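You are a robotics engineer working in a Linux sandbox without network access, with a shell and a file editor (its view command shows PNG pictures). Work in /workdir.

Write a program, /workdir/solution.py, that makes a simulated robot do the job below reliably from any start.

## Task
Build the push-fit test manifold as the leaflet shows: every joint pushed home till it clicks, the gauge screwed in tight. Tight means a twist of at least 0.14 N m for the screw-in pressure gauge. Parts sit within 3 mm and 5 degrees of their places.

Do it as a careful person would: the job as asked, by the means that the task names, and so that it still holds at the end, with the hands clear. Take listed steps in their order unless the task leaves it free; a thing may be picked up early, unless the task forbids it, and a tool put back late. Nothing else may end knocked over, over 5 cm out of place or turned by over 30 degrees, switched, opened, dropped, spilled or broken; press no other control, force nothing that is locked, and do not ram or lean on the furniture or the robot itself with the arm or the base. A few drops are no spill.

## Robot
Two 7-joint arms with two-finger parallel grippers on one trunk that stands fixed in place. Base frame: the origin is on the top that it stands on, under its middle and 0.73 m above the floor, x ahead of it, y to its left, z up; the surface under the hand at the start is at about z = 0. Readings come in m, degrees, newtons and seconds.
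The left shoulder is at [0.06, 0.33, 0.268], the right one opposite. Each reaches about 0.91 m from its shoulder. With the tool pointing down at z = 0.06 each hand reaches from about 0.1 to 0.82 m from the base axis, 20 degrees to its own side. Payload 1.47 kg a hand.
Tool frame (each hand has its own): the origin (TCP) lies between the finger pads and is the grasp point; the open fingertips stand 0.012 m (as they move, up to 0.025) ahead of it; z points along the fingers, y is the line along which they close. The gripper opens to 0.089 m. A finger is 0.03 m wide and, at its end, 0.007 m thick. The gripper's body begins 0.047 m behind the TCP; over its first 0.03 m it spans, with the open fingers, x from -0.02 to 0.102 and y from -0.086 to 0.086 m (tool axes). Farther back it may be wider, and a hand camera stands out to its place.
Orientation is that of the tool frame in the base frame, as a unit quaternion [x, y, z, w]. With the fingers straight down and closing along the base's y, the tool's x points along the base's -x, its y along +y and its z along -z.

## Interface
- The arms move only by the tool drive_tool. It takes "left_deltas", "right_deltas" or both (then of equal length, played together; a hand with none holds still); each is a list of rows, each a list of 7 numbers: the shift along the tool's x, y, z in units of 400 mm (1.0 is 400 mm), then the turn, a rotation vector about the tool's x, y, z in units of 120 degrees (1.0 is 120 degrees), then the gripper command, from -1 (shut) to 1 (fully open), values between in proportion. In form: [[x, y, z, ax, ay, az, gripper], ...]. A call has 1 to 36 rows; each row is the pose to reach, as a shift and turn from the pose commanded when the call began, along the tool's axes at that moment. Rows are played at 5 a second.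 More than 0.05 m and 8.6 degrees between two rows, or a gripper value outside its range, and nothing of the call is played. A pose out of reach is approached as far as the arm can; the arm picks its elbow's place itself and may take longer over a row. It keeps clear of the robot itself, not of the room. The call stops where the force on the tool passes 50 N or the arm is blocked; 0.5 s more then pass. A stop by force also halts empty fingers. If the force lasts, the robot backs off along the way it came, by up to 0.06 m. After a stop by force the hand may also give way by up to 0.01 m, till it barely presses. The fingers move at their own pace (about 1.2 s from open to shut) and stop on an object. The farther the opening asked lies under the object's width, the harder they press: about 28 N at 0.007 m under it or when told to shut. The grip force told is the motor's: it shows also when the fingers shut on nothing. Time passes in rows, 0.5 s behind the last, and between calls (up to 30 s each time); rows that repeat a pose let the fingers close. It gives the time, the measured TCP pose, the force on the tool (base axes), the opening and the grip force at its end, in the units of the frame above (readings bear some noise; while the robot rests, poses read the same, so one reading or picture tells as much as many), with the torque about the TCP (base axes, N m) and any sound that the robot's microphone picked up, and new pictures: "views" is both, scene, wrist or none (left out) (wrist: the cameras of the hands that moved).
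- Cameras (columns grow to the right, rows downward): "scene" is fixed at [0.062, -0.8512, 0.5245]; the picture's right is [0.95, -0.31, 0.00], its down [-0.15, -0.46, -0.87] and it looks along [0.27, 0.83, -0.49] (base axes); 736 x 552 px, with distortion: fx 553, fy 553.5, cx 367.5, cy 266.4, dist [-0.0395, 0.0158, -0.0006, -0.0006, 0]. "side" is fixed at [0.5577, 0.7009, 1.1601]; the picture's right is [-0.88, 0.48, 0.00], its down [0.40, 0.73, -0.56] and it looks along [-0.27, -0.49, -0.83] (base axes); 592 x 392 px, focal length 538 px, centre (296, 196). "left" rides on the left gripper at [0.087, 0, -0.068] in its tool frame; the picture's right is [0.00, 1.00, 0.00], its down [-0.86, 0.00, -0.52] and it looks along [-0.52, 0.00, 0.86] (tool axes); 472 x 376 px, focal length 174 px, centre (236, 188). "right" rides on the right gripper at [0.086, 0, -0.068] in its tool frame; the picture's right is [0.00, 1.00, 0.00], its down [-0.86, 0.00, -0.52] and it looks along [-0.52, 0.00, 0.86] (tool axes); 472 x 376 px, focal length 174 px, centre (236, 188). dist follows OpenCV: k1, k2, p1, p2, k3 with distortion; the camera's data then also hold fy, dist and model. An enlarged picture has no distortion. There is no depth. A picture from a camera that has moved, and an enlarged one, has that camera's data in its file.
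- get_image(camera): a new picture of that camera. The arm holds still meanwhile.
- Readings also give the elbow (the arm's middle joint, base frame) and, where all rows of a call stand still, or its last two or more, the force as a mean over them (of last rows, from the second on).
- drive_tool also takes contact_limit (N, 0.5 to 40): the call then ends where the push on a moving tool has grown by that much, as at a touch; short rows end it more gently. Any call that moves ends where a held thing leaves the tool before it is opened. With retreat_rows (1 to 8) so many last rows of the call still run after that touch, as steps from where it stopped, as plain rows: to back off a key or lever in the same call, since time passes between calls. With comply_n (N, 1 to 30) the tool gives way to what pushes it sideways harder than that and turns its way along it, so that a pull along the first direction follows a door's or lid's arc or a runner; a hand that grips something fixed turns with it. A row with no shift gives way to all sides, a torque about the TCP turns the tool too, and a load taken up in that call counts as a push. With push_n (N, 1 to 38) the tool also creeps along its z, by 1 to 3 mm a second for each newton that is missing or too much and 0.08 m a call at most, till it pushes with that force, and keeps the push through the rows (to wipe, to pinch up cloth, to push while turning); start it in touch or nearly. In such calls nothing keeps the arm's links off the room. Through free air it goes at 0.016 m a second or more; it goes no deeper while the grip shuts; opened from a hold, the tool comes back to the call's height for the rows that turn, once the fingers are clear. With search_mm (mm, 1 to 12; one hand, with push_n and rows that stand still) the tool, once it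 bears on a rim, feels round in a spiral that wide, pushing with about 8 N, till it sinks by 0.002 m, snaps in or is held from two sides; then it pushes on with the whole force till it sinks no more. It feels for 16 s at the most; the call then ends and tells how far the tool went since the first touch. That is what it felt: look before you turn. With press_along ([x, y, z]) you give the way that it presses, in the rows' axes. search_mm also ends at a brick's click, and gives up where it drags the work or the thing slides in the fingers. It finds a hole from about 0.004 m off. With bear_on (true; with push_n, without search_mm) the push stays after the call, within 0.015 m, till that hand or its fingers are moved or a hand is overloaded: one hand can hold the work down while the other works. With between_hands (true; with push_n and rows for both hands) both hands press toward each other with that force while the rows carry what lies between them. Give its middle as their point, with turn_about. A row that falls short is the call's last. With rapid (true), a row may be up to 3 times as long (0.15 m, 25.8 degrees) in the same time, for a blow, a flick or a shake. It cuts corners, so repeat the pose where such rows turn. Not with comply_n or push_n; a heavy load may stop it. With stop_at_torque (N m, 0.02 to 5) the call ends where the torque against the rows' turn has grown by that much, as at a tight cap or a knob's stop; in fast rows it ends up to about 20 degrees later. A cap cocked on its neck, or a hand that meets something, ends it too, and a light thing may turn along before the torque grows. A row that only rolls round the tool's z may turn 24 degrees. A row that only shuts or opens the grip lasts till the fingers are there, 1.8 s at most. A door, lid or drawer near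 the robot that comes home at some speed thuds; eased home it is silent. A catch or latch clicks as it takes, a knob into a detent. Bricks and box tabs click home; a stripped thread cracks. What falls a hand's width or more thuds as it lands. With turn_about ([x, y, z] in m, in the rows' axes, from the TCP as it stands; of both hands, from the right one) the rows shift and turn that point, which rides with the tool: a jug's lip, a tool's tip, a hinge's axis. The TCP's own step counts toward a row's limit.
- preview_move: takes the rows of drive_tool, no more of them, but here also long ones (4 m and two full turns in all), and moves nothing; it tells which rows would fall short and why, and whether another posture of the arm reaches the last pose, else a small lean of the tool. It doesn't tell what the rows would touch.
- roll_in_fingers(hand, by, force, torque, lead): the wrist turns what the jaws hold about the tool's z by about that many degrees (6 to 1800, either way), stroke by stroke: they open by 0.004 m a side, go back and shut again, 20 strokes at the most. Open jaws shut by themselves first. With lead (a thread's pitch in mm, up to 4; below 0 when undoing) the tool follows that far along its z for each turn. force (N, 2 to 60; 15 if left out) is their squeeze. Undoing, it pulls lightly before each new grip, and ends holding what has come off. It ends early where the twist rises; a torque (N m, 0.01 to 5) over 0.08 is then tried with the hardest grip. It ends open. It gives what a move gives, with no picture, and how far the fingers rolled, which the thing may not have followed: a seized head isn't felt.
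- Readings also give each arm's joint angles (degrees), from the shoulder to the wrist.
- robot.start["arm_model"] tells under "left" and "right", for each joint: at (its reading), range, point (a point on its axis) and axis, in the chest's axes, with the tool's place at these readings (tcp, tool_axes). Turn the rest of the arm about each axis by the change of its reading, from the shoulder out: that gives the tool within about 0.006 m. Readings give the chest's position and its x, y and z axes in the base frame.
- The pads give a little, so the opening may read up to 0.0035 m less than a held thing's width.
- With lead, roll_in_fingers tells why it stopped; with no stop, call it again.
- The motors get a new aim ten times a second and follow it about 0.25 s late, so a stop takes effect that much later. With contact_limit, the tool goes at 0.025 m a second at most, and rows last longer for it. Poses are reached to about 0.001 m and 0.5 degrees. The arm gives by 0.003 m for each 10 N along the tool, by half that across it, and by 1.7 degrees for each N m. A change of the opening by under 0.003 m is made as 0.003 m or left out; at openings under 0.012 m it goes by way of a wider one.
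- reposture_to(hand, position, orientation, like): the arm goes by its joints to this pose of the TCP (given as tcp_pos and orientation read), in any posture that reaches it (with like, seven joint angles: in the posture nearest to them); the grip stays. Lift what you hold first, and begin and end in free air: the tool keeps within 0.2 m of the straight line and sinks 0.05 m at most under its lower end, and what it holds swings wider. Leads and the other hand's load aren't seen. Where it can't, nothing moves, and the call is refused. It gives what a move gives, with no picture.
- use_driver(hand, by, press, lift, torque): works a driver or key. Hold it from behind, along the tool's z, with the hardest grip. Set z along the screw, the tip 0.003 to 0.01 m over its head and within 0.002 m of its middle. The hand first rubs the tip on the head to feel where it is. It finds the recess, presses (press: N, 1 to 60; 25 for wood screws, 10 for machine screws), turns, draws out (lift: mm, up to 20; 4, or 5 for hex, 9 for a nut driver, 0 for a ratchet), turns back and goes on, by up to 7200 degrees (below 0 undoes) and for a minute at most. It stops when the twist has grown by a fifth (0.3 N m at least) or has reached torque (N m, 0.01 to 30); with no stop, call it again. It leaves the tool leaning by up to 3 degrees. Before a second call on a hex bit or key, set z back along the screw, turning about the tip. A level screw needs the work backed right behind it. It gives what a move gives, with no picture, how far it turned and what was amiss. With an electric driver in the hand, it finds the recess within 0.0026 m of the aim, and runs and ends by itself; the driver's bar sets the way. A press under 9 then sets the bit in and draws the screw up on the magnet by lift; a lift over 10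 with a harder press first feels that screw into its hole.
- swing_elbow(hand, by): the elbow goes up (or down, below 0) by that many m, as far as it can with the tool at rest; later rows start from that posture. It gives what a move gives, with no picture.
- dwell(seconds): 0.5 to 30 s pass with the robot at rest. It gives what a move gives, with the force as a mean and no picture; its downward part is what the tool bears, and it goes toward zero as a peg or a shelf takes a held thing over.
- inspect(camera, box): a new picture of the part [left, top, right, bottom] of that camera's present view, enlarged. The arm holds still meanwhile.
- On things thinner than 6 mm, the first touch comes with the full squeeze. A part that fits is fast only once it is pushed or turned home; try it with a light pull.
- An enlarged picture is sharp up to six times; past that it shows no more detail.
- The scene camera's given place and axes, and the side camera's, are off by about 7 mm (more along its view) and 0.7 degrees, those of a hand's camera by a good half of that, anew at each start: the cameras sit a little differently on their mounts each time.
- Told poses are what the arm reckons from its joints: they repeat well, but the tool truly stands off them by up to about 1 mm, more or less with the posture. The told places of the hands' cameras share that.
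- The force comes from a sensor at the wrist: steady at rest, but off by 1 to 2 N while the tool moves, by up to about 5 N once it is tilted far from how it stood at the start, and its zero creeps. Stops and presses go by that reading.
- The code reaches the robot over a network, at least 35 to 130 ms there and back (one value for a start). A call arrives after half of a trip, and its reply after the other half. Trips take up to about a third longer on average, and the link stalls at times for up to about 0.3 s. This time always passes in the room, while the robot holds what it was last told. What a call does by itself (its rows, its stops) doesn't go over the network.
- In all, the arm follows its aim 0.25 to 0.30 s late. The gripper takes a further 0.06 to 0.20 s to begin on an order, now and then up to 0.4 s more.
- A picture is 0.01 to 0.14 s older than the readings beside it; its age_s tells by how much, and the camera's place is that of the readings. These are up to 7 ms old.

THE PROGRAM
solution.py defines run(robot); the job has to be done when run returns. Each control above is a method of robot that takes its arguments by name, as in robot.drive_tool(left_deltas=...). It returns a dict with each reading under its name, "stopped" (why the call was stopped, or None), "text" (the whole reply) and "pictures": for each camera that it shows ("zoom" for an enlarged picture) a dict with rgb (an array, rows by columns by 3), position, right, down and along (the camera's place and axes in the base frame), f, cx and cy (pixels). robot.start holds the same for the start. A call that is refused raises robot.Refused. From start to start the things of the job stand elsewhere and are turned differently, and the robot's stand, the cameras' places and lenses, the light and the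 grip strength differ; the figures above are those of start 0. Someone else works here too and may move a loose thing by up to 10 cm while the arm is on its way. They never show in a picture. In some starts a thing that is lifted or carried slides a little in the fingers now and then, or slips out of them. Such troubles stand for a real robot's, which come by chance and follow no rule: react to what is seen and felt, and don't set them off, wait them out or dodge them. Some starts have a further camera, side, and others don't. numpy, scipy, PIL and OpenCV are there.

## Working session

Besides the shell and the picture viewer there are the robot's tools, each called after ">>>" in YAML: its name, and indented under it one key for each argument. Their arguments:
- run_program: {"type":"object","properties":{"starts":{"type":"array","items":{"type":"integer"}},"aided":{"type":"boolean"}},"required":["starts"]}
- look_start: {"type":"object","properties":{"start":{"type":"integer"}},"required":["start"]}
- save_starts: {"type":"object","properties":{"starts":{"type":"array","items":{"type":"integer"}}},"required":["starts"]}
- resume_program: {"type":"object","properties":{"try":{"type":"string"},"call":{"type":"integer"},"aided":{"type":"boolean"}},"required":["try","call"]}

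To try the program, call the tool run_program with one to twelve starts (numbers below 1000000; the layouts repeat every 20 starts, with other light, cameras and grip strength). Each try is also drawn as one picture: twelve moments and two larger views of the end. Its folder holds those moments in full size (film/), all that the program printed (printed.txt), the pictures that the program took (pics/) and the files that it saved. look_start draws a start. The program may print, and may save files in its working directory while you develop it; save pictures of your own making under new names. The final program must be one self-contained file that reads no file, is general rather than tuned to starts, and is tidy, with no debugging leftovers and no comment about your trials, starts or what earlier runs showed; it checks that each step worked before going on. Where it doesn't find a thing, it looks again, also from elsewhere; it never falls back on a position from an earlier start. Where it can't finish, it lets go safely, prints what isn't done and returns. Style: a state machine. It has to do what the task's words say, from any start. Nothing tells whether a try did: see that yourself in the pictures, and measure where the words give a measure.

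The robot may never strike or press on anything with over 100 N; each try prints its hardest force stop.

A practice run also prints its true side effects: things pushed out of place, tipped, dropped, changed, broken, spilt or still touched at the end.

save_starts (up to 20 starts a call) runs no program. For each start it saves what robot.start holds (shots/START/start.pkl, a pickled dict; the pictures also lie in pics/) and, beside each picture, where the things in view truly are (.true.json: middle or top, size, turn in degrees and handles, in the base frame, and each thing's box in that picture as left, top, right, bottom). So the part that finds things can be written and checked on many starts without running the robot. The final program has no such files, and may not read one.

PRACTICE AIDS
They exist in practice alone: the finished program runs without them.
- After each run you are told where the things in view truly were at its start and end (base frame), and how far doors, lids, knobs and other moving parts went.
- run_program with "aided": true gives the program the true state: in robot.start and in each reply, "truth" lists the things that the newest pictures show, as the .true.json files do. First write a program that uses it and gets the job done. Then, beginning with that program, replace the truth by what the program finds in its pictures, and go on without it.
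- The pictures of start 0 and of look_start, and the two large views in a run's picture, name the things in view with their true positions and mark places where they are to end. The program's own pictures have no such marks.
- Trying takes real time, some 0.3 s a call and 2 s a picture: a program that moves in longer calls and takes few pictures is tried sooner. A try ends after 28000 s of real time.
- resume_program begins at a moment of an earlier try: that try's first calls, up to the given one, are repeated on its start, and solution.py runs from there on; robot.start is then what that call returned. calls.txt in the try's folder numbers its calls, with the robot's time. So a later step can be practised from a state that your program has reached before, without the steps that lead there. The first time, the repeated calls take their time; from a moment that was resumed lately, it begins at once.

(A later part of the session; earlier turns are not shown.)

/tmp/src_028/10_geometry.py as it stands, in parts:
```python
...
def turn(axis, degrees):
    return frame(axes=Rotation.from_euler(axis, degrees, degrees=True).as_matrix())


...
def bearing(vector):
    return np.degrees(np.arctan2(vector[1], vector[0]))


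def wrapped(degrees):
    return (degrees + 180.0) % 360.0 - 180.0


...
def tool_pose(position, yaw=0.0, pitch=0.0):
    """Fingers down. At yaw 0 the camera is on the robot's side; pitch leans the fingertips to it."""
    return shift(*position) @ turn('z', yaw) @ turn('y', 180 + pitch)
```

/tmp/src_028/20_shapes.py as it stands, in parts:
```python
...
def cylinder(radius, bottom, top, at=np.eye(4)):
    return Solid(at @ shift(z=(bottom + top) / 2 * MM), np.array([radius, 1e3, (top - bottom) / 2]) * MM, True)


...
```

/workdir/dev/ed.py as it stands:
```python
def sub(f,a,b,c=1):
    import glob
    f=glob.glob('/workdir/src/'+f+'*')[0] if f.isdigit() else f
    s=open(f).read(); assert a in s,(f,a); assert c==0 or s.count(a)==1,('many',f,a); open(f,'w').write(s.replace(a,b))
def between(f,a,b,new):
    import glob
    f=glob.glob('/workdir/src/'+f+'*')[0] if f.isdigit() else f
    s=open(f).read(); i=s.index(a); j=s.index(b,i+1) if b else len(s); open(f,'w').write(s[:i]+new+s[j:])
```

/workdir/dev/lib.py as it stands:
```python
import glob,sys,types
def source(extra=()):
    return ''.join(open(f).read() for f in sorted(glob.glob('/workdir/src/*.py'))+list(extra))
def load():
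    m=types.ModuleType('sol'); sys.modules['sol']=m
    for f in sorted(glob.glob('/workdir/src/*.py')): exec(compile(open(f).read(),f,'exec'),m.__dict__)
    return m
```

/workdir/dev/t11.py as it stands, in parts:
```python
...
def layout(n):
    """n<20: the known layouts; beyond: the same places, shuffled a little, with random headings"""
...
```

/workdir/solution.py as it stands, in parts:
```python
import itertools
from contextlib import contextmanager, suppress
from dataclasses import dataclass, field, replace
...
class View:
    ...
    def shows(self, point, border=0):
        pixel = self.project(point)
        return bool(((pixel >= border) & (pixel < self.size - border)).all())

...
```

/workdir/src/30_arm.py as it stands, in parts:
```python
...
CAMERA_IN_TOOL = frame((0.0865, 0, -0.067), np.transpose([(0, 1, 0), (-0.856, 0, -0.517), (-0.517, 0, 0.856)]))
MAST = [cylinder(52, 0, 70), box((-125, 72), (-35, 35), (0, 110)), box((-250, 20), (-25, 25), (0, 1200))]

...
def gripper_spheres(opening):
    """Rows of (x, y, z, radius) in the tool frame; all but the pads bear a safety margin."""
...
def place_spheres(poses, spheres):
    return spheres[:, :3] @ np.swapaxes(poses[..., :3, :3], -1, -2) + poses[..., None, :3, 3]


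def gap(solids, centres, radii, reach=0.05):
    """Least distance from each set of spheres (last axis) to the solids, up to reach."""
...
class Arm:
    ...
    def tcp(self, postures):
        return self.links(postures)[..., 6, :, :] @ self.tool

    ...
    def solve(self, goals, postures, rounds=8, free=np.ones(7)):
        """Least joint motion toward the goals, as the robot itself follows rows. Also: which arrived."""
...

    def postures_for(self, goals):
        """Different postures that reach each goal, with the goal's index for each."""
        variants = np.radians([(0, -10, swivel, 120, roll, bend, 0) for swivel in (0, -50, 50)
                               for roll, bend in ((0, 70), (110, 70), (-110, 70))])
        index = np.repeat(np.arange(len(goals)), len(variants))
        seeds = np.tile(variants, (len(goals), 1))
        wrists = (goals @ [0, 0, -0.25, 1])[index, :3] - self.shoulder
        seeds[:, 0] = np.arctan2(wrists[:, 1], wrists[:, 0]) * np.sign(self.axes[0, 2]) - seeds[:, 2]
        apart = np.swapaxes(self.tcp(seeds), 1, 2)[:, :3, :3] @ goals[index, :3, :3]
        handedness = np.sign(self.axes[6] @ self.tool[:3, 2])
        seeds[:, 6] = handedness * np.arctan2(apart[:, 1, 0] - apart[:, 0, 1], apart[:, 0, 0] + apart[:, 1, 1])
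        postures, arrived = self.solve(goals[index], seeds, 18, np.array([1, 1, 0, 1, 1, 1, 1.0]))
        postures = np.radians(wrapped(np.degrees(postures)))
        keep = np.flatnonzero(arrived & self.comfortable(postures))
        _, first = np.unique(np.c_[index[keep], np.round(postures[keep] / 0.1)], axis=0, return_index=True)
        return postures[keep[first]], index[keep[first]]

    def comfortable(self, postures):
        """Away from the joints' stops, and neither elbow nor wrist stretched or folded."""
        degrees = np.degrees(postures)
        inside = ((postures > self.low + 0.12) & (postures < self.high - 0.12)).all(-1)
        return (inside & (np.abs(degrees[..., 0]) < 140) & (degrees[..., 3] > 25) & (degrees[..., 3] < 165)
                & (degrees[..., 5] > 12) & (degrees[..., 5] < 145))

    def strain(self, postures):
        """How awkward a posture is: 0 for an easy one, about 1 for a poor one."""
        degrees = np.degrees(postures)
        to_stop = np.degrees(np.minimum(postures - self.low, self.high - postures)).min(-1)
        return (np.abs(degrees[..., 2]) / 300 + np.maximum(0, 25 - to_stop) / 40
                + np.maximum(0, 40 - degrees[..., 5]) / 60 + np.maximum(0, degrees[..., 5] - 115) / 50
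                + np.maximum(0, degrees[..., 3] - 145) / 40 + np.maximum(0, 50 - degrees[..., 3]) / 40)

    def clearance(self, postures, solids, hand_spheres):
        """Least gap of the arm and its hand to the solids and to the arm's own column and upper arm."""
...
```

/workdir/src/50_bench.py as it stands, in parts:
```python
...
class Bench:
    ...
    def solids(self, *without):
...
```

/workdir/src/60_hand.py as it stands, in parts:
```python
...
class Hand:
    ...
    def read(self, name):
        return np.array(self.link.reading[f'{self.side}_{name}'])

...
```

```bash
cd /workdir; sed -n 291,560p src/80_job.py
```

```text
        with suppress(NoWay):
            self.watcher = self.take_first(self.planner.side_views(hand, self.joint)).hand
        return self.align

    def sight_joint(self):
        """Finds how the part sits in the fingers and where its joint is, from both in the same pictures."""
        hand, part, mouth = self.hand, self.part, self.joint.mouth
        hand.confirm_hold()
        points = [part.point(0), part.point(min(part.length, 0.05)), mouth, mouth - 0.015 * UP]
        views = [each.look(points, part.radius + 0.008) for each in (hand, self.watcher) if each is not None]
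        host = replace(self.joint.host)
        others = self.bench.known(self.joint.host) + [host]
        unknowns = [Unknown(host, 'pose', (1, 1, 0.7), 0, shift(*mouth))]
        unknowns += [Unknown(view, 'told', slack, 0.12, view.told) for view, slack in zip(views, (0.3, 1.5))]
        fit([(view, host) for view in views], unknowns, others, (2.5, 1.2, 0.6, 0.3))
        hand.find_load(views, others)
        heading = bearing(part.pose[:3, 0])
        if has_lever(part) and abs(wrapped(heading - self.joint.heading)) < 7:
            heading = self.joint.heading
        self.seen = replace(self.joint, mouth=carry(host.pose @ inverse(self.joint.host.pose), mouth), heading=heading)

    def held_at(self, height, aside=(0, 0)):
        """The tool's pose that puts the held part's end so high above the joint's mouth."""
        return shift(*aside) @ self.seen.place(height, self.seen.heading) @ inverse(self.hand.in_tool)

    def offset(self):
        """From the joint's mouth to the held part's end."""
        return self.part.pose[:3, 3] - self.seen.mouth

    def align(self):
        """Lines the part up over its joint."""
        for height in (0.008, 0.004, 0.004, 0.004):
            self.sight_joint()
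            if self.offset()[2] < 0.01 and np.linalg.norm(self.offset()[:2]) < 0.001 and lean(self.part.pose) < 1.2:
                break
            self.hand.go(self.held_at(height), stride=0.01, rest=1)
        return self.seat

    def seat(self):
        """Lowers the part gently; where it lands on the rim, tries again a little aside."""
        hand, inside = self.hand, 0.0025 if is_gauge(self.part) else 0.006
        self.link.clicks = 0
        for aside in [(0, 0)] + [(turn('z', angle) @ spot(1.5, 0))[:2, 3] for angle in range(0, 360, 60)]:
            hand.go(self.held_at(0.003, aside), stride=0.01, rest=1)
            hand.tare()
            hand.move(self.held_at(-inside - 0.0035, aside), stride=0.001, contact_limit=9)
            hand.confirm_hold()
            if self.offset()[2] < -inside:
                return self.screw if is_gauge(self.part) else self.push
        raise Setback(f'the {self.part.name} does not go in')

    def bear_down(self, lowest):
        """Pushes straight down, harder step by step, till the joint clicks or the tool is down at the lowest height."""
        hand = self.hand
        for _ in range(16):
            if self.link.clicks or hand.force[2] > HARDEST_PUSH or hand.pose[2, 3] < lowest:
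                break
            hand.move(shift(*SIDEWAYS_GIVE * hand.force[:2], -0.002) @ hand.aim)
        self.fast = self.link.clicks > 0
        hand.move(hand.pose, stride=0.005)

    def push(self):
        """Pushes the part home as far as the grip allows: it may slide between the pads first."""
        hand, home = self.hand, self.held_at(-self.joint.depth)[2, 3]
        hand.move(lifted(hand.aim, home - hand.aim[2, 3]), stride=0.002, contact_limit=15)
        self.bear_down(home - 0.0035)
        if not self.fast and not all(map(self.is_held_sideways, (-1, 1))):
            raise Setback(f'the {self.part.name} has missed its joint')
        return self.release

    def is_held_sideways(self, side):
        hand, middle = self.hand, self.hand.aim
        free = hand.move(middle @ shift(y=0.004 * side), stride=0.001, contact_limit=5)
        hand.move(middle)
        return not free

    def screw(self):
        """Rolls the gauge in between the fingers till the twist has risen to the torque asked for."""
        hand = self.hand
        with suppress(NoWay):
            self.rest(hand.other)
        self.leave_in_joint()
        for _ in range(5):
            stopped = hand.roll(by=1800, lead=THREAD_PITCH, torque=TIGHT, force=25)
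            if stopped:
                self.fast = 'torque asked' in stopped
                break
        return self.release

    def leave_in_joint(self):
        part, self.seated = self.part, True
        part.pose = self.joint.place(-self.joint.depth, bearing(part.pose[:3, 0]))
        part.sunk = self.joint.depth * (is_pipe(part) or is_gauge(part))
        self.hand.let_go()

    def release(self):
        hand = self.hand
        move, hand.entered = hand.entered, None
        self.leave_in_joint()
        hand.set_opening(move.opening)
        hand.go(hand.aim @ shift(z=-DRAW_BACK), stride=0.015)
        return self.check

    def check(self):
        """Sees to what the part in its joint still lacks. A click tells that a push fit is home;
        the gauge's height, the lever's heading and a part that has not clicked are looked at."""
        part = self.part
        if not self.fast or is_gauge(part) or has_lever(part):
            proud = self.view_mounted()
            if proud is None and not self.fast:
                self.seated = False
                self.bench.lose(part)
                raise Setback(f'the {part.name} is not in its joint')
            if is_gauge(part) and self.fast and (proud or 0) > 0.0028 and part.name not in self.bench.mounted:
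                return self.take_out
        if not self.fast:
            return self.twist if is_gauge(part) else self.press if self.presses < 2 else self.take_out
        if has_lever(part) and abs(self.lever_error()) > 2:
            return self.twist
        self.bench.mounted.add(part.name)
        return self.next_step

    def lever_error(self):
        return wrapped(self.joint.heading - bearing(self.part.pose[:3, 0]))

    def view_mounted(self):
        """How far the part stands proud of its place, or None if it is not seen there. Notes its heading."""
        part, joint, host = self.part, self.joint, self.joint.host
        headings, ends = range(0, 360, 10 if has_lever(part) else 360), np.array([joint.mouth, part.point(part.length)])
        sides, slants = np.array([0, -30, 30, -60, 60, -90, 90, -135, 135]), (55, 68, 40)
        if has_lever(part):     # from high up the lever shows whichever way it faces
            sides, slants = bearing(part.pose[:3, 0]) + sides[:5], (32, 20, 40, 10)
        for first in (0, 90, -90):
            view = self.aim_at(self.hands, ends.mean(0), 0.22, first + sides, slants).look(ends, 0.03)
            guesses = [joint.place(height * MM - joint.depth, heading) for height in (0, 4, 8, 12) for heading in headings]
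            found, base = replace(part, front=2), replace(host)
            _, found.pose = best(match(view, found, guesses, self.bench.known(part), 0.002, 0.0007))
            support = fit([(view, found), (view, base)], [Unknown(found, 'pose', (1, 1, 3), (1, 1, 6), found.pose),
                                                          Unknown(view, 'told', 1.0, 0.12, view.told)],
                          self.bench.known(part, host) + [base, found], (2.5, 1.2, 0.6, 0.3))[0]
            if support > 0.4:
                part.pose = joint.place(-joint.depth, bearing(found.pose[:3, 0]))
                return (found.pose - part.pose)[2, 3]
        return None

    def press(self):
        """Presses on the part's top with shut fingers till the joint clicks."""
        move = self.take_first(self.planner.pressings(self.part))
        hand = self.hand = move.hand
        self.link.clicks, self.presses = 0, self.presses + 1
        hand.go(lifted(move.goal, 0.02), stride=0.015, rest=1)
        hand.tare()
        if hand.move(lifted(move.goal, -0.005), stride=0.002, contact_limit=5):
            raise Setback(f'the fingers did not meet the {self.part.name}')
        self.bear_down(move.goal[2, 3] - 0.004)
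        hand.back_out()
        if not self.fast:
            self.planner.barred.append(move)
            raise Setback(f'the {self.part.name} did not click')
        return self.check

    def regrip(self, angle):
        """Takes the part anew where it stands, with room to turn it by the angle or by a share of it, which it gives."""
        for share in (1, 0.5, 0.25):
            moves = self.planner.turning_picks(self.part, share * angle)
            if moves:
                break
        self.hand = self.take_first(moves).hand
        self.hand.go(way_out(self.hand.entered.goal, RISE), stride=0.02)
        self.close_in()
        return share * angle

    def take_out(self):
        """Takes out a part that will not go home, to mount it afresh. The yellow pipe then was the wrong way up."""
        self.regrip(0)
        hand, part = self.hand, self.part
        self.setbacks += 1
        if is_gauge(part):
            hand.roll(by=-1800, lead=-THREAD_PITCH, force=40)
            hand.set_opening(0)
        self.fast = not hand.move(lifted(hand.aim, 0.008), stride=0.002, contact_limit=12)
        if self.fast:
            self.bench.mounted.add(part.name)
            return self.release
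        self.seated, self.presses = False, 0
        if part.name == 'yellow pipe':
            hand.in_tool = inverse(hand.pose) @ part.reversed()
        hand.back_out()
        self.check_load()
        return self.set_down

    def twist(self):
        """Swivels the valve till its lever faces the dots, or goes on screwing the gauge in."""
        angle = self.regrip(self.lever_error() * has_lever(self.part))
        hand, part, move = self.hand, self.part, self.hand.entered
        self.setbacks += 1
        if is_gauge(part):
            return self.screw
        axis, start = shift(*part.pose[:3, 3]), hand.aim
        arc = [axis @ turn('z', step) @ inverse(axis) @ start for step in np.linspace(0, angle, 3 + int(abs(angle) / 5))]
        hand.play(arc[1:] + arc[-1:])
        move.goal, move.above = hand.aim, way_out(hand.aim, LIFT)
        self.leave_in_joint()
        hand.set_opening(move.opening)
        hand.back_out()
        return self.check

    # ----- states: when things go wrong, and the end -----

    def get_clear(self):
        """Notes a part that has fallen, and takes the hands out of whatever they are in."""
        for hand in self.hands:
            fallen = hand.load is not None and not hand.holds()
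            if hand.load is not None and self.seated or fallen and np.linalg.norm(self.part.point(0) - self.joint.mouth) < 0.025:
                self.leave_in_joint()
            elif fallen:
                self.bench.lose(hand.load)
                hand.let_go(hand.span)
            if hand.entered is not None:
                if hand.load is None:
                    hand.set_opening(hand.entered.opening)
                hand.back_out()

    def recover(self):
        """Goes on from where the step has got to. A grip that keeps failing is given up for a new one."""
        if self.hand is not None and self.hand.entered is not None:
            self.planner.note_failure(self.hand.entered)
        self.get_clear()
        if self.part is None:
            return self.search if self.hands[0].lens.correction[:3, 3].any() else self.survey
        if self.seated:
            return self.check
        if self.hand is not None and self.hand.load is not None:
            self.check_load()
            change = self.setbacks % 3 == 2 and not self.early
            return self.set_down if self.staging != change else self.carry
        return self.search

    def give_up(self):
        """Lets go safely. A part that could not be moved early is left for its turn, and the job goes on."""
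        with suppress(Setback):
            self.get_clear()
        if self.hand is not None and self.hand.load is not None:
            self.planner.start_afresh()
            with suppress(Setback):
                self.put_on_table(lambda: self.planner.stagings(self.hand, fall=np.inf))
        return self.next_step if self.early and all(hand.load is None for hand in self.hands) else self.finish

    def finish(self):
        for hand in self.hands + self.hands[:1]:
            with suppress(Setback):
                self.rest(hand)
        undone = [name for name in STEPS if name not in self.bench.mounted]
        print('Not done: ' + ', '.join(undone) if undone else 'The manifold is built.')


def run(robot):
    Job(robot).run()
```

```bash
cd /workdir; cat dev/t55.py; echo ------; cat dev/t11.py; echo -----; cat dev/build.py; echo ----; cat dev/hooks.py; cat dev/lg.sh
```

```text
import sys; sys.argv=sys.argv[:1]
exec(open('dev/t11.py').read().split('def teleport')[0])
job,T,M=layout(14); b=job.bench; pl=job.planner; p=b.parts['yellow pipe']
h=job.hands[1]; a=h.arm; print(np.degrees(a.low),np.degrees(a.high))
rnd=np.random.default_rng(0)
with b.at_turn_of(p):
    ch=pl.clear_grasps(p,p.pose,pl.grasps[p.name])
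    for c,g,t,o in sorted(ch,key=lambda c:c[0])[:8]:
        q=rnd.uniform(np.maximum(a.low,-3.1),np.minimum(a.high,3.1),(600,7)); q,ok=a.solve(t[None],q,60); q=np.radians(wrapped(np.degrees(q)))
        ins=ok&((q>a.low+.05)&(q<a.high-.05)).all(1); cl=a.clearance(q,pl.obstacles(h,p),gripper_spheres(o))
        print(g.pitch,round(c,2),t[:3,2].round(2),t[:3,0].round(2),'ok',ok.sum(),'inside',ins.sum(),'clear',(ins&(cl>0)).sum(),'comf',(ins&(cl>0)&a.comfortable(q)).sum())
        k=np.flatnonzero(ins&(cl>0)); k=k[np.argsort(a.strain(q[k]))][:3]
        for i in k: print('    ',np.degrees(q[i]).round(),round(cl[i]*1000),a.strain(q[i]).round(2))
------
from fake import *
store=pickle.load(open('dev/layouts.pkl','rb'))
def layout(n):
    """n<20: the known layouts; beyond: the same places, shuffled a little, with random headings"""
    job,T,M=setup(n); b=job.bench; rnd=np.random.default_rng(n)
    for k,p in b.parts.items():
        c=np.array(T[TN[k]]['centre']); p.pose=store[n%20].get(k); racked=k[-4:]=='pipe' and k!='yellow pipe'
        if p.pose is None or np.linalg.norm((p.middle()-c)[:2])>.012:
            st=b.stances(p,c,False); p.pose=st[rnd.integers(len(st))] if not racked else shift(c[0],c[1],.005)
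        if k!='shut-off valve': p.pose=shift(*c-p.middle())@p.pose
        if k=='yellow pipe' and c[2]<.009: p.pose=shift(*c)@turn('z',bearing(p.pose[:3,2])+180*rnd.integers(2))@turn('y',90)@shift(z=-.03)
        if k=='shut-off valve': p.pose=max([s for s in b.stances(p,p.middle(),False)],key=lambda s:np.trace(s[:3,:3].T@p.pose[:3,:3]))
        while n>=20 and not racked:
            st=b.stances(p,c+np.r_[rnd.uniform(-.06,.06,2),0],False); p.pose=st[rnd.integers(len(st))]; sp=load_spheres(p,p.pose)
            if gap(b.solids(p)[1:]+[s for h in job.hands for s in h.arm.column],sp[:,:3]+[0,0,.006],sp[:,3])>.0005 and b.floor(p.middle())<.01: break
    for h in job.hands: job.rest(h)
    return job,T,M
def teleport(job,h,pose,w):
    q,_=h.arm.solve(pose[None],h.posture[None],8); r=job.link.reading
    r[h.side+'_tcp_pos']=pose[:3,3]; r[h.side+'_orientation']=Rotation.from_matrix(pose[:3,:3]).as_quat(); r[h.side+'_joint angles']=np.degrees(q[0]); r[h.side+'_width']=w; h.aim=pose; h.opening=w; h.update()
def pick(job,p,out):
    pl=job.planner
    for _ in range(8):
        mv=pl.best_pick(p,not job.early)
        if mv is None: raise NoWay('NONE')
        try: job.take_first([mv]); break
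        except NoWay: out.append('x')
    else: raise NoWay('NOROUTE')
    h=mv.hand; out.append(f'{"EARLY " if job.early else "STAGE " if mv.staging else ""}{h.side[0]}{mv.grasp.pitch} {mv.cost:.1f}')
    h.load,h.in_tool,h.span=p,inverse(mv.goal)@p.pose,mv.grasp.width
    teleport(job,h,mv.above,h.span)
    return h,mv.staging
def play(n):
    job,T,M=layout(n); b=job.bench; pl=job.planner; outs=[]; t0=time.time(); job.rechecks=[]
    while job.next_step()!=job.finish:
        p,j=job.part,job.joint; name=p.name; out=[name[:3]]
        try:
            for _ in range(3):
                h,st=pick(job,p,out)
                if not st: break
                mv=job.take_first(pl.useful_stagings(h)); p.pose=mv.goal@h.in_tool; h.let_go(mv.opening)
                if job.early: break
            if job.early: outs.append(' '.join(out)); continue
            mv=job.take_first(pl.mountings(h,p,inverse(h.in_tool),h.span))
            try: job.take_first(pl.side_views(h,j))
            except NoWay: out.append('NOWATCH')
            job.hand=h; job.leave_in_joint(); teleport(job,h,mv.goal@shift(z=-.05),mv.opening)
            if pl.barred: out.append(f'b{len(pl.barred)}')
            if name=='shut-off valve':
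                e=job.lever_error(); out.append('err%.0f'%e)
                for k in range(4):
                    if abs(e)<1: break
                    for share in (1,.5,.25):
                        ms=pl.turning_picks(p,share*e)
                        if ms: break
                    job.take_first(ms); out.append(f't{share}'); p.pose=p.pose@turn('z',share*e); e=job.lever_error()
            if name!='gauge': job.take_first(pl.pressings(p))
        except NoWay as e:
            out.append('FAIL '+str(e)); [h.let_go() for h in job.hands]
            if job.early: outs.append(' '.join(out)); continue
        p.pose=j.place(-j.depth,180.); b.mounted.add(name)
        if name[-4:]!='pipe' or len(out)>2 or name[0]=='y': outs.append(' '.join(out))
    print(n,'|'.join(outs),round(time.time()-t0),flush=True)
if __name__=='__main__':
    for n in map(int,sys.argv[1:]): play(n)
-----
import sys,glob,zlib,base64; sys.path.insert(0,'/workdir/dev')
import lib
# build.py [dbg] [rundir:snapname ...] [extra files]
a=sys.argv[1:]; extra=[]; tail=''
if a and a[0]=='dbg':
    extra=['/workdir/dev/hooks.py','/workdir/dev/x_run.py']; a=a[1:]; snaps=[]
    while a and ':' in a[0]:
        d,c=a[0].split(':'); f=sorted(glob.glob(f'/workdir/runs/{d}/snap{c}*.pkl'))[0]; print(f); snaps.append(base64.b64encode(zlib.compress(open(f,'rb').read())).decode()); a=a[1:]
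    tail=f'\nSNAP={snaps!r}\n'
open('/workdir/solution.py','w').write(lib.source(extra+a)+tail)
----

import pickle,time,traceback
np.set_printoptions(precision=4,suppress=True,linewidth=220)
class Recorder:
    def __init__(s,robot):
        s.robot=robot; s.Refused=robot.Refused; s.start=robot.start; s.f=open('log.pkl','wb'); pickle.dump(('start',{},dict(robot.start)),s.f); s.t=robot.start['clock']; s.n=0
        s.txt=open('log.txt','w')
    def note(s,*a): print(*a,file=s.txt); s.txt.flush()
    def __getattr__(s,name):
        def call(**kw):
            s.n+=1
            try: r=getattr(s.robot,name)(**kw)
            except s.Refused as e:
                pickle.dump((name,kw,str(e)),s.f); s.note(name,'REFUSED',e); raise
            pickle.dump((name,kw,dict(r)),s.f); s.f.flush()
            h=kw.get('hand') or kw.get('camera') or ('left' if 'left_deltas' in kw else 'right')
            extra=[l[:260] for l in r['text'].split('\n') if not l.startswith(('left_','right_','left j','right j','chest','clock'))]
            opts={k:v for k,v in kw.items() if k not in('left_deltas','right_deltas','hand','camera','position','orientation','like')}
            if name in('inspect','get_image') : pass
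            else: s.note(s.n,name[:5],h[0],len(kw.get(h+'_deltas',())),opts or '','t',r['clock'],np.round(np.array(r[h+'_tcp_pos'])*1000,1),'F',np.array(r[h+'_contact_force']),'T',np.array(r[h+'_wrist_torque']),'w',r[h+'_width'],r[h+'_finger_force'],np.round(r[h+'_joint angles']).astype(int) if name[:3]=='rep' else '',r['stopped'] or '',extra or '')
            return r
        return call
#!/bin/bash
# usage: lg.sh rundir from [to]
sed -n "/$2/,/${3:-ZZZZ}/p" runs/$1/log.txt | sed 's/  */ /g; s/\[ /[/g; s/ \]/]/g' | cut -c1-${W:-230}
```

```bash
cd /workdir; cat > dev/t56.py <<'E'
import sys; sys.argv=sys.argv[:1]
exec(open('dev/t11.py').read().split('def teleport')[0])
job,T,M=layout(14); b=job.bench; pl=job.planner
rnd=np.random.default_rng(0)
for h in job.hands:
    a=h.arm; print(h.side,np.degrees(a.low),np.degrees(a.high))
    sg=np.sign(a.shoulder[1]); good=[]; cnt={}
    for n in range(260):
        r=rnd.uniform(.10,.25); az=rnd.uniform(-100,60)*sg
        pos=a.shoulder*(1,1,0)+r*turn('z',az)[:3,0]+[0,0,.015]
        t=tool_pose(pos,rnd.uniform(0,360),rnd.uniform(-50,50))
        g=gripper_spheres(.04); sol=b.solids()[:1]+MAST
        if gap(a.berth,place_spheres(t[None],g),g[:,3])[0]<0: continue
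        q=rnd.uniform(np.maximum(a.low,-3.1),np.minimum(a.high,3.1),(200,7)); q,ok=a.solve(t[None],q,50); q=np.radians(wrapped(np.degrees(q)))
        ok&=a.comfortable(q); ok&=a.clearance(q,MAST,g)>0
        q2,_=a.postures_for(t[None]); have=len(q2) and (a.clearance(q2,MAST,g)>0).any()
        key=(round(r/.05),bool(ok.any()),bool(have)); cnt[key]=cnt.get(key,0)+1
        if ok.any() and not have:
            k=np.flatnonzero(ok); k=k[np.argmin(a.strain(q[k]))]
            w=(t@[0,0,-.25,1])[:3]-a.shoulder
            print('  r%.2f wr%.2f wz%.2f az%4.0f'%(r,np.linalg.norm(w[:2]),w[2],bearing(w)*np.sign(a.axes[0,2])),np.degrees(q[k]).round(),a.strain(q[k]).round(2))
    print(sorted(cnt.items()))
E
time python dev/t56.py
```

```text
right [-175. -116. -175.   -3. -175.  -95. -175.] [175. 118. 175. 181. 175. 178. 175.]
  r0.17 wr0.26 wz-0.08 az -59 [-139.  -73.   98.  159.   76.  116.  159.] 0.93
  r0.19 wr0.30 wz-0.03 az  54 [ -45.   88.   88.  154.  -73.  108. -136.] 0.52
  r0.17 wr0.30 wz-0.04 az  44 [ -55.   83.   85.  155.  -66.   97. -120.] 0.54
  r0.25 wr0.37 wz-0.03 az -19 [-103.   51.   79.  144.  -50.   74. -141.] 0.26
  r0.14 wr0.25 wz-0.03 az -41 [  25. -105.  -99.  165.  -75.  110. -103.] 1.17
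  r0.16 wr0.25 wz-0.03 az  74 [  5. -91.  90. 165.  79. 113. 151.] 1.01
  r0.24 wr0.26 wz-0.00 az   8 [-102.   86.   90.  164.  -87.   92.   15.] 0.99
  r0.11 wr0.25 wz-0.05 az  51 [122. -84. -95. 164. -70. 112.  40.] 0.97
  r0.14 wr0.27 wz-0.04 az  13 [ -94.   97.   84.  160.  -70.  112. -119.] 0.75
  r0.21 wr0.32 wz-0.03 az  71 [-13. -90.  93. 150.  71. 108. 130.] 0.43
  r0.17 wr0.26 wz-0.02 az  30 [-40. -61.  88. 164.  67.  81. -31.] 0.98
  r0.20 wr0.27 wz-0.05 az -85 [ 18.  79. -88. 160.  82. 114.  -9.] 0.76
  r0.15 wr0.28 wz-0.04 az -37 [  39.  -88.  -97.  159.  -65.   99. -112.] 0.73
  r0.19 wr0.25 wz-0.02 az -43 [ 68. 101. -84. 164.  79. 101.  93.] 0.97
  r0.18 wr0.25 wz-0.02 az -42 [-111.  -94.   90.  165.   84.  116.  163.] 1.14
  r0.20 wr0.28 wz-0.02 az -65 [ 39.  91. -90. 159.  79. 111. 149.] 0.72
  r0.15 wr0.26 wz-0.08 az -98 [  1.  57. -83. 160.  68.  99. -19.] 0.78
  r0.12 wr0.27 wz-0.06 az  -4 [-112.   98.   77.  160.  -66.  105.   77.] 0.77
  r0.17 wr0.28 wz-0.03 az  73 [ -3. -86.  92. 159.  71. 104. -46.] 0.72
  r0.23 wr0.27 wz-0.01 az -31 [-139.   94.   87.  162.  -84.   93.   93.] 0.89
  r0.17 wr0.30 wz-0.05 az -14 [-112.   87.   86.  153.  -70.  113. -139.] 0.48
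  r0.14 wr0.26 wz-0.07 az   3 [-101.   73.   85.  161.  -71.  109.   28.] 0.82
  r0.21 wr0.25 wz-0.01 az -55 [  13. -108.  -92.  165.  -89.  113. -130.] 1.23
  r0.16 wr0.25 wz-0.04 az -91 [ 18.  84. -88. 164.  79. 116. -21.] 1.0
  r0.13 wr0.24 wz-0.04 az -30 [ 80.  82. -87. 165.  73. 111. 147.] 1.0
  r0.17 wr0.31 wz-0.05 az  17 [ -80.   86.   86.  152.  -69.  112. -138.] 0.46
  r0.23 wr0.28 wz-0.01 az  22 [ -82.   94.   89.  159.  -81.  100. -120.] 0.72
  r0.14 wr0.25 wz-0.06 az -92 [ 13.  47. -88. 165.  63.  86. -18.] 1.01
  r0.19 wr0.25 wz-0.05 az  32 [105. -79. -92. 164. -85. 115.   5.] 1.0
[((2, False, False), 2), ((2, True, False), 2), ((2, True, True), 1), ((3, False, False), 32), ((3, True, False), 15), ((3, True, True), 6), ((4, False, False), 55), ((4, True, False), 8), ((4, True, True), 15), ((5, False, False), 28), ((5, True, False), 4), ((5, True, True), 20)]
left [-175. -116. -175.   -3. -175.  -95. -175.] [175. 118. 175. 181. 175. 178. 175.]
  r0.15 wr0.25 wz-0.03 az  -8 [  61.  -98.  -95.  164.  -74.  107. -112.] 0.98
  r0.23 wr0.28 wz-0.02 az  23 [ 98. -91. -96. 160. -77.  85. -79.] 0.81
  r0.24 wr0.26 wz-0.01 az  18 [  89.  -93.  -90.  163.  -88.  100. -158.] 0.95
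  r0.16 wr0.29 wz-0.07 az -69 [ 29.  79. -84. 154.  69. 112. 146.] 0.51
  r0.23 wr0.28 wz-0.01 az  63 [-12. -84.  90. 160.  81.  94. -34.] 0.75
  r0.16 wr0.24 wz-0.08 az  35 [-68.  56.  84. 164. -73. 100.  15.] 0.95
  r0.19 wr0.26 wz-0.02 az  -6 [ 65. -96. -90. 163. -81. 111.  35.] 0.92
  r0.18 wr0.30 wz-0.03 az  47 [ -53.   84.   85.  155.  -66.   95. -115.] 0.54
  r0.18 wr0.26 wz-0.02 az  37 [-34. -97.  92. 163.  77. 106. 120.] 0.93
  r0.20 wr0.31 wz-0.03 az  69 [-13. -79.  92. 153.  70.  99. 138.] 0.51
  r0.23 wr0.26 wz-0.01 az  40 [110. -97. -91. 164. -87. 102.  42.] 0.97
  r0.25 wr0.25 wz-0.00 az  65 [133. -72. -88. 165. -87.  80. -24.] 1.02
  r0.15 wr0.25 wz-0.03 az  57 [-14. -90.  92. 163.  75. 112. 143.] 0.95
  r0.22 wr0.33 wz-0.03 az  39 [ -57.   92.   87.  150.  -70.  102. -114.] 0.41
  r0.13 wr0.25 wz-0.05 az -16 [ 56. -83. -93. 163. -72. 111.  35.] 0.93
  r0.25 wr0.26 wz-0.02 az  12 [-96.  84.  81. 164. -80.  69. -55.] 0.95
  r0.18 wr0.25 wz-0.09 az 110 [-132.  109.  -62.  163.   73.   94.  -99.] 1.04
  r0.13 wr0.26 wz-0.09 az -63 [ 38.  79. -80. 159.  72. 119. 150.] 0.79
  r0.12 wr0.27 wz-0.05 az -66 [  7. -92. -99. 160. -66. 105.  67.] 0.82
  r0.19 wr0.25 wz-0.05 az  65 [138. -74. -91. 164. -81. 109.   9.] 0.96
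  r0.19 wr0.29 wz-0.02 az -23 [ 81.  91. -86. 158.  72.  98. 111.] 0.67
  r0.15 wr0.25 wz-0.03 az  86 [-25.  86.  89. 165. -75. 107.  37.] 1.02
  r0.13 wr0.25 wz-0.04 az -41 [-112.  -93.   94.  163.   71.  112.  -53.] 0.93
  r0.24 wr0.36 wz-0.04 az -20 [ 68.  74. -84. 144.  62.  92. 129.] 0.28
  r0.22 wr0.30 wz-0.01 az  52 [ -50.   85.   89.  157.  -75.   94. -125.] 0.6
  r0.17 wr0.29 wz-0.05 az  54 [ 134.  -81.  -94.  155.  -71.  111. -147.] 0.57
  r0.13 wr0.26 wz-0.04 az  22 [-86.  81.  85. 163. -66.  97.  57.] 0.9
  r0.15 wr0.25 wz-0.08 az 119 [-126.  101.  -66.  163.   68.   94.  -91.] 0.87
  r0.25 wr0.26 wz-0.00 az -23 [-133.   97.   87.  164.  -90.   96.  -78.] 0.95
  r0.11 wr0.25 wz-0.05 az -51 [ 57.  77. -83. 164.  62.  94. -59.] 0.96
  r0.19 wr0.26 wz-0.03 az  52 [ 124.  -90.  -90.  163.  -83.  115. -163.] 1.08
  r0.15 wr0.26 wz-0.04 az -54 [ 52.  86. -87. 161.  74. 113. -34.] 0.83
  r0.24 wr0.25 wz-0.01 az -57 [ 12. -82. -92. 165. -83.  79. -72.] 1.02
  r0.18 wr0.27 wz-0.02 az   3 [-104.   86.   87.  161.  -71.   93. -111.] 0.83
  r0.20 wr0.26 wz-0.03 az  51 [-58.  89.  80. 164. -72.  82. -83.] 0.92
  r0.20 wr0.25 wz-0.07 az  66 [-39.  62.  87. 164. -83. 105.   2.] 0.96
[((2, False, False), 8), ((2, True, False), 2), ((2, True, True), 2), ((3, False, False), 33), ((3, True, False), 12), ((3, True, True), 9), ((4, False, False), 42), ((4, True, False), 13), ((4, True, True), 21), ((5, False, False), 20), ((5, True, False), 9), ((5, True, True), 14)]
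real	0m28.624s
user	0m28.255s
sys	0m0.536s
```

```bash
cd /workdir; cp -r src /tmp/src_031b; python - <<'E'
import sys; sys.path.insert(0,'dev')
from ed import *
between('30','    def postures_for(self, goals):','    def comfortable(self, postures):','''    def postures_for(self, goals):
        """Different postures that reach each goal, with the goal's index for each."""
        postures, index = self.solve_from(ELBOW_UP, goals, np.arange(len(goals)))
        close = np.linalg.norm((goals @ WRIST_IN_TOOL)[:, :3] - self.shoulder, axis=1) < 0.34
        close[index] = False
        if close.any():
            more = self.solve_from(ELBOW_OUT, goals, np.flatnonzero(close))
            postures, index = np.vstack([postures, more[0]]), np.r_[index, more[1]]
        return postures, index

    def solve_from(self, variants, goals, chosen):
        """Solves for the chosen goals from each of the variants, with the first and the last joint turned to suit."""
        index, seeds = np.repeat(chosen, len(variants)), np.tile(variants, (len(chosen), 1))
        wrists = (goals @ WRIST_IN_TOOL)[index, :3] - self.shoulder
        seeds[:, 0] += np.arctan2(wrists[:, 1], wrists[:, 0]) * np.sign(self.axes[0, 2])
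        apart = np.swapaxes(self.tcp(seeds), 1, 2)[:, :3, :3] @ goals[index, :3, :3]
        handedness = np.sign(self.axes[6] @ self.tool[:3, 2])
        seeds[:, 6] = handedness * np.arctan2(apart[:, 1, 0] - apart[:, 0, 1], apart[:, 0, 0] + apart[:, 1, 1])
        postures, arrived = self.solve(goals[index], seeds, 18, np.array([1, 1, 0, 1, 1, 1, 1.0]))
        postures = np.radians(wrapped(np.degrees(postures)))
        keep = np.flatnonzero(arrived & self.comfortable(postures))
        _, first = np.unique(np.c_[index[keep], np.round(postures[keep] / 0.1)], axis=0, return_index=True)
        return postures[keep[first]], index[keep[first]]

''')
sub('30','''MAST = [cylinder(52''','''WRIST_IN_TOOL = np.array([0, 0, -0.25, 1])
# Postures to start a search from. The elbow goes out to the side only for places close to the arm's own column.
ELBOW_UP = np.radians([(-swivel, -10, swivel, 120, roll, 70, 0) for swivel in (0, -50, 50) for roll in (0, 110, -110)])
ELBOW_OUT = np.radians([(-100, 80, 86, 155, -70, 105, 0), (100, 80, -86, 155, 70, 105, 0),
                        (-75, -85, 92, 155, 70, 105, 0), (75, -85, -92, 155, -70, 105, 0)])
MAST = [cylinder(52''')
E
cat dev/ed.py; sed -n 60,160p src/30_arm.py | grep -n "def " ; python dev/t56.py | grep -v "^  r"
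```

```text
def sub(f,a,b,c=1):
    import glob
    f=glob.glob('/workdir/src/'+f+'*')[0] if f.isdigit() else f
    s=open(f).read(); assert a in s,(f,a); assert c==0 or s.count(a)==1,('many',f,a); open(f,'w').write(s.replace(a,b))
def between(f,a,b,new):
    import glob
    f=glob.glob('/workdir/src/'+f+'*')[0] if f.isdigit() else f
    s=open(f).read(); i=s.index(a); j=s.index(b,i+1) if b else len(s); open(f,'w').write(s[:i]+new+s[j:])
13:    def __init__(self, start, side):
40:    def links(self, postures):
52:    def tcp(self, postures):
55:    def spheres(self, postures):
60:    def solve(self, goals, postures, rounds=8, free=np.ones(7)):
75:    def postures_for(self, goals):
85:    def solve_from(self, variants, goals, chosen):
99:    def comfortable(self, postures):
right [-175. -116. -175.   -3. -175.  -95. -175.] [175. 118. 175. 181. 175. 178. 175.]
[((2, False, False), 2), ((2, True, True), 3), ((3, False, False), 32), ((3, True, False), 4), ((3, True, True), 17), ((4, False, False), 55), ((4, True, False), 3), ((4, True, True), 20), ((5, False, False), 28), ((5, True, False), 3), ((5, True, True), 21)]
left [-175. -116. -175.   -3. -175.  -95. -175.] [175. 118. 175. 181. 175. 178. 175.]
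[((2, False, False), 8), ((2, True, False), 1), ((2, True, True), 3), ((3, False, False), 33), ((3, True, False), 5), ((3, True, True), 16), ((4, False, False), 42), ((4, True, False), 6), ((4, True, True), 28), ((5, False, False), 20), ((5, True, False), 4), ((5, True, True), 19)]
```

```bash
cd /workdir; (timeout 560 python dev/t11.py 14 4 1 5 8 34 > /tmp/a.txt 2>&1 &) ; timeout 560 python dev/t11.py 10 11 15 17 54 24 > /tmp/b.txt 2>&1; sleep 5; cat /tmp/a.txt /tmp/b.txt
```

```text
14 gau EARLY l15 3.7|yel EARLY l135 4.6|gau r-75 0.9|gau l0 0.4|rel r-90 1.6|shu l-90 2.1 err-105 t1|yel l-75 1.0|sto r-15 1.0 88
4 yel EARLY l-75 3.3|sto EARLY l-15 3.2|gau l-45 1.4 NOWATCH|gau l0 0.4|rel r-90 1.5|shu r-45 1.9 err-60 t1|yel l-75 1.0|sto l0 0.8 88
1 rel EARLY l75 3.3|gau l-90 1.2|gau r0 0.9|rel l-45 0.7|shu l-75 2.6 err-90 t1|yel l-45 1.3|sto l0 0.5 74
5 yel EARLY r90 3.2|gau r-75 2.1|gau r0 0.6|rel l-45 0.7|shu r-60 1.9 err-45 t1|yel r-45 1.0|sto l0 0.9 109
8 shu EARLY r75 3.2|gau r75 1.2|gau l0 0.4|rel l-45 1.3|shu r-45 1.5 err-60 t1|yel l-90 1.6|sto r0 0.7 116
34 gau EARLY l-15 3.5|yel EARLY l120 4.2|gau l-90 1.9|gau l0 0.5|rel r-45 0.6|shu l-75 1.3 err-0|yel l-75 1.2|sto r-15 0.9 74
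10 yel EARLY l-120 3.9|gau r-45 0.8|gau l0 0.7|rel l-45 0.8|shu STAGE l-120 3.4 l-75 2.2 err-135 t1|yel l-75 1.0|sto l0 0.7 144
11 rel EARLY lNone 4.2|sto EARLY l-15 3.3|gau l-60 0.8|gau l0 0.6|rel l-45 0.8|shu l-75 2.6 err-105 t1|yel l-45 1.5|sto l0 1.0 110
15 gau EARLY l-120 3.9|shu EARLY r75 3.3|gau l-45 0.7|gau r0 0.6|rel r-45 2.7|shu r-45 1.5 err-60 t1|yel l-75 1.1|sto l-30 1.5 144
17 shu EARLY r-120 3.6|gau l-60 0.9|gau l0 0.5|rel l-45 0.6|shu r-45 1.5 err-60 t1|yel l-75 1.0|sto r0 0.7 80
54 gau EARLY r-15 4.0|yel EARLY r-45 4.0|gau l-75 1.1|gau r0 0.5|rel r-45 0.9|shu l-90 2.0 err-105 t1|yel r-45 1.0|sto r-15 0.9 78
```

```bash
cd /workdir; python - <<'E'
import sys; sys.path.insert(0,'dev')
from ed import *
sub('10','import itertools\n','''"""Builds the push-fit test manifold as its leaflet shows.

The hand cameras find the table, the fixtures and the loose parts by matching painted models of them to the
pictures. For each step a planner chooses a hand, a grasp and a clear way. The part is lined up over its joint
while the free hand watches from the side, and is pushed home till it clicks; the gauge is screwed in to a set
torque. The class Job, at the end of the file, is the state machine that runs it all.
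"""

import itertools
''')
E
python dev/build.py; awk 'length>125' solution.py | wc -l; awk 'length>120' solution.py | wc -l; wc solution.py; python dev/build.py dbg; cat dev/x_run.py
```

```text
5
27
  2437  15487 131905 solution.py

def _rgb(view):
    t=view.tone; g=t[...,2]-(t[...,0]+t[...,1])/3
    return np.clip(np.exp(np.dstack([g+t[...,0],g,g+t[...,1]]))-8,0,255).astype(np.uint8)
def run(robot):
    import os,sys
    rec=Recorder(robot); snap=SNAP and min((pickle.loads(zlib.decompress(base64.b64decode(x))) for x in SNAP),key=lambda x:sum(np.abs(np.array(x['reading'][k])-robot.start[k]).sum() for k in('left_joint angles','right_joint angles','clock')))
    if snap:
        rec.n=snap['n']; rec.start=dict(snap['reading']); rec.start.update({k:v for k,v in robot.start.items() if k!='pictures'}); rec.start['pictures']={s:dict(f=f,cx=c[0],cy=c[1],rgb=np.zeros((376,472,3))) for s,(f,c) in snap['cams'].items()}
    job=Job(rec); G=globals(); fit0=fit; cnt=[0]; os.makedirs('fits',exist_ok=True); state=['']
    def fit1(pairs,unknowns,others,widths):
        before=[b.pose for _,b in pairs]; r=fit0(pairs,unknowns,others,widths)
        if state[0] in('survey','calibrate') or (pairs[0][1].front==2 and len(unknowns)==1 and isinstance(unknowns[0],GripUnknown)): return r
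        return draw(pairs,others,r,before)
    def draw(pairs,others,r,before):
        cnt[0]+=1; ims={}
        for (v,b),s,p0 in zip(pairs,r,before):
            if v.tone.shape[0]>400: continue
            im=ims.setdefault(id(v),_rgb(v)); o=Outline(v,b,list(others),.001)
            if len(o.points):
                for p,u in zip(o.pixels,o.pull(.00035)[1]): im[int(round(p[1])),int(round(p[0]))]=(0,255,0) if u>.5 else (255,0,255)
            if b.front==2 and job.hand.in_tool is not None: rec.note('   in_tool',np.round(job.hand.in_tool[:3,3]*1000,1),np.round(job.hand.in_tool[:3,2],3))
            rec.note('   fit',cnt[0],b.name,'support %.2f'%s,'moved',np.round((b.pose-p0)[:3,3]*1000,1),np.round(rotation_vector(b.pose@inverse(p0)),1),'at',np.round(b.pose[:3,3]*1000,1),'lean %.1f'%lean(b.pose))
        if state[0] in('align','carry','check','exp','grip','approach') and False:
            pickle.dump(([(v.tone.astype(np.float16),v.told,v.lens.correction,v.lens.table,v.focal,v.centre,[(x.name,[(p.corners.astype(np.float32),p.colour) for p in x.pieces],x.pose,x.front) for x in v.scenery],b.name,b.pose,b.front,b.sunk) for v,b in pairs]),open(f'fit{cnt[0]:03d}.pkl','wb'))
        for k,im in enumerate(ims.values()):
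            cv2.putText(im,f'{cnt[0]} {state[0]} '+' '.join('%.2f'%s for s in r),(3,12),0,.45,(255,255,0),1); cv2.imwrite(f'fit{cnt[0]:03d}{"abcdefgh"[k]}.jpg',im[:,:,::-1],[1,95])
        return r
    G['fit']=fit1
    fl0=Hand.find_load
    def fl(h,views,others):
        p0=h.load.pose; r=fl0(h,views,others); prs=[(v,h.load) for v in views]
        os_=[Outline(v,h.load,list(others),.001) for v in views]
        draw(prs,others,[float(o.pull(.00035)[1].sum()/max(len(o.points),20)) for o in os_],[p0]*len(views)); return r
    Hand.find_load=fl
    def wrap(name):
        f=getattr(job,name)
        def g():
            state[0]=name; t=time.process_time(); mv=job.hand and job.hand.entered
            rec.note('==',name,job.part and job.part.name,'call',rec.n,*(('pitch',mv.grasp.pitch,np.round(mv.grasp.pose[:3,3]*1000),'cost %.2f'%mv.cost,mv.hand.side) if name=='grip' else ()))
            pickle.dump(take_snap(job,name,rec.n),open(f'snap{rec.n}_{name}.pkl','wb'))
            try: return f()
            except Setback as e: rec.note('!! setback',e); raise
        g.__name__=name; setattr(job,name,g)
    for name in 'survey calibrate search approach grip set_down take_out carry align seat push release press twist screw check recover give_up finish next_step'.split():
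        if hasattr(job,name): wrap(name)
    pin0=Bench.pin_down
    def pin(b,p,views,place):
        st=state[0]; state[0]='survey'; r=pin0(b,p,views,place); state[0]=st
        rec.note('   pin_down',p.name,np.round(place*1000),r,*((np.round(p.middle()*1000,1),np.round(p.pose[:3,2],2)) if r else ()))
        return r
    Bench.pin_down=pin
    res0=Bench.resemblance
    def res(b,p,v):
        r=res0(b,p,v)
        if state[0]!='survey': rec.note('   resemblance %.2f'%r,state[0])
        return r
    Bench.resemblance=res
    play0=Hand.play
    def play(h,poses,**o):
        r=play0(h,poses,**o)
        if h.load is not None and state[0] in('align','seat','push','exp') and job.seen:
            rec.note('      end-mouth',np.round((h.load.pose[:3,3]-job.seen.mouth)*1000,1),'aimed',np.round(((poses[-1]@h.in_tool)[:3,3]-job.seen.mouth)*1000,1),'lean %.1f'%lean(h.load.pose))
        return r
    Hand.play=play
    if snap:
        put_snap(job,snap); job.survey=getattr(job,snap['state'])
        if 'experiment' in G: state[0]='exp'; job.survey=lambda: experiment(job,rec)
    try: job.run()
    finally:
        pickle.dump(dict(poses={x.name:x.pose for x in job.bench.known()},extent=job.bench.extent,lens=[(h.lens.correction,h.lens.white,h.lens.table) for h in job.hands]),open('poses.pkl','wb'))
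        print('clock',job.link.reading['clock'],'cpu',round(time.process_time()))

import zlib,base64
def _enc(job,v):
    if isinstance(v,Hand): return ('@hand',v.side)
    if isinstance(v,Body): return ('@body',v.name)
    if isinstance(v,(Joint,Grasp,Move)): return ('@obj',type(v).__name__,{k:_enc(job,x) for k,x in v.__dict__.items()})
    return v
def _dec(job,v):
    if isinstance(v,tuple) and len(v) and isinstance(v[0],str):
        if v[0]=='@hand': return job.hands[v[1]=='left']
        if v[0]=='@body': return (job.bench.parts|job.bench.fixtures)[v[1]]
        if v[0]=='@obj': return globals()[v[1]](**{k:_dec(job,x) for k,x in v[2].items()})
    return v
def take_snap(job,state,n):
    b=job.bench
    return dict(state=state,n=n,reading={k:v for k,v in job.link.reading.items() if k!='pictures'},cams={h.side:(h.focal,h.centre) for h in job.hands},clicks=job.link.clicks,
      job={k:_enc(job,v) for k,v in job.__dict__.items() if k not in('link','bench','hands','planner','overviews','view','sought') and not callable(v)},
      bench={k:v for k,v in b.__dict__.items() if k not in('parts','fixtures')},bodies={k:(x.pose,x.sunk,x.front) for k,x in (b.parts|b.fixtures).items()},
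      hands=[({k:_enc(job,v) for k,v in h.__dict__.items() if k not in('link','other','arm','lens')},dict(h.lens.__dict__)) for h in job.hands])
def put_snap(job,s):
    b=job.bench; b.__dict__.update(s['bench']); job.link.clicks=s['clicks']
    for k,(p,su,fr) in s['bodies'].items(): x=(b.parts|b.fixtures)[k]; x.pose,x.sunk,x.front=p,su,fr
    job.__dict__.update({k:_dec(job,v) for k,v in s['job'].items()})
    for h,(d,l) in zip(job.hands,s['hands']): h.__dict__.update({k:_dec(job,v) for k,v in d.items()}); h.lens.__dict__.update(l)
```

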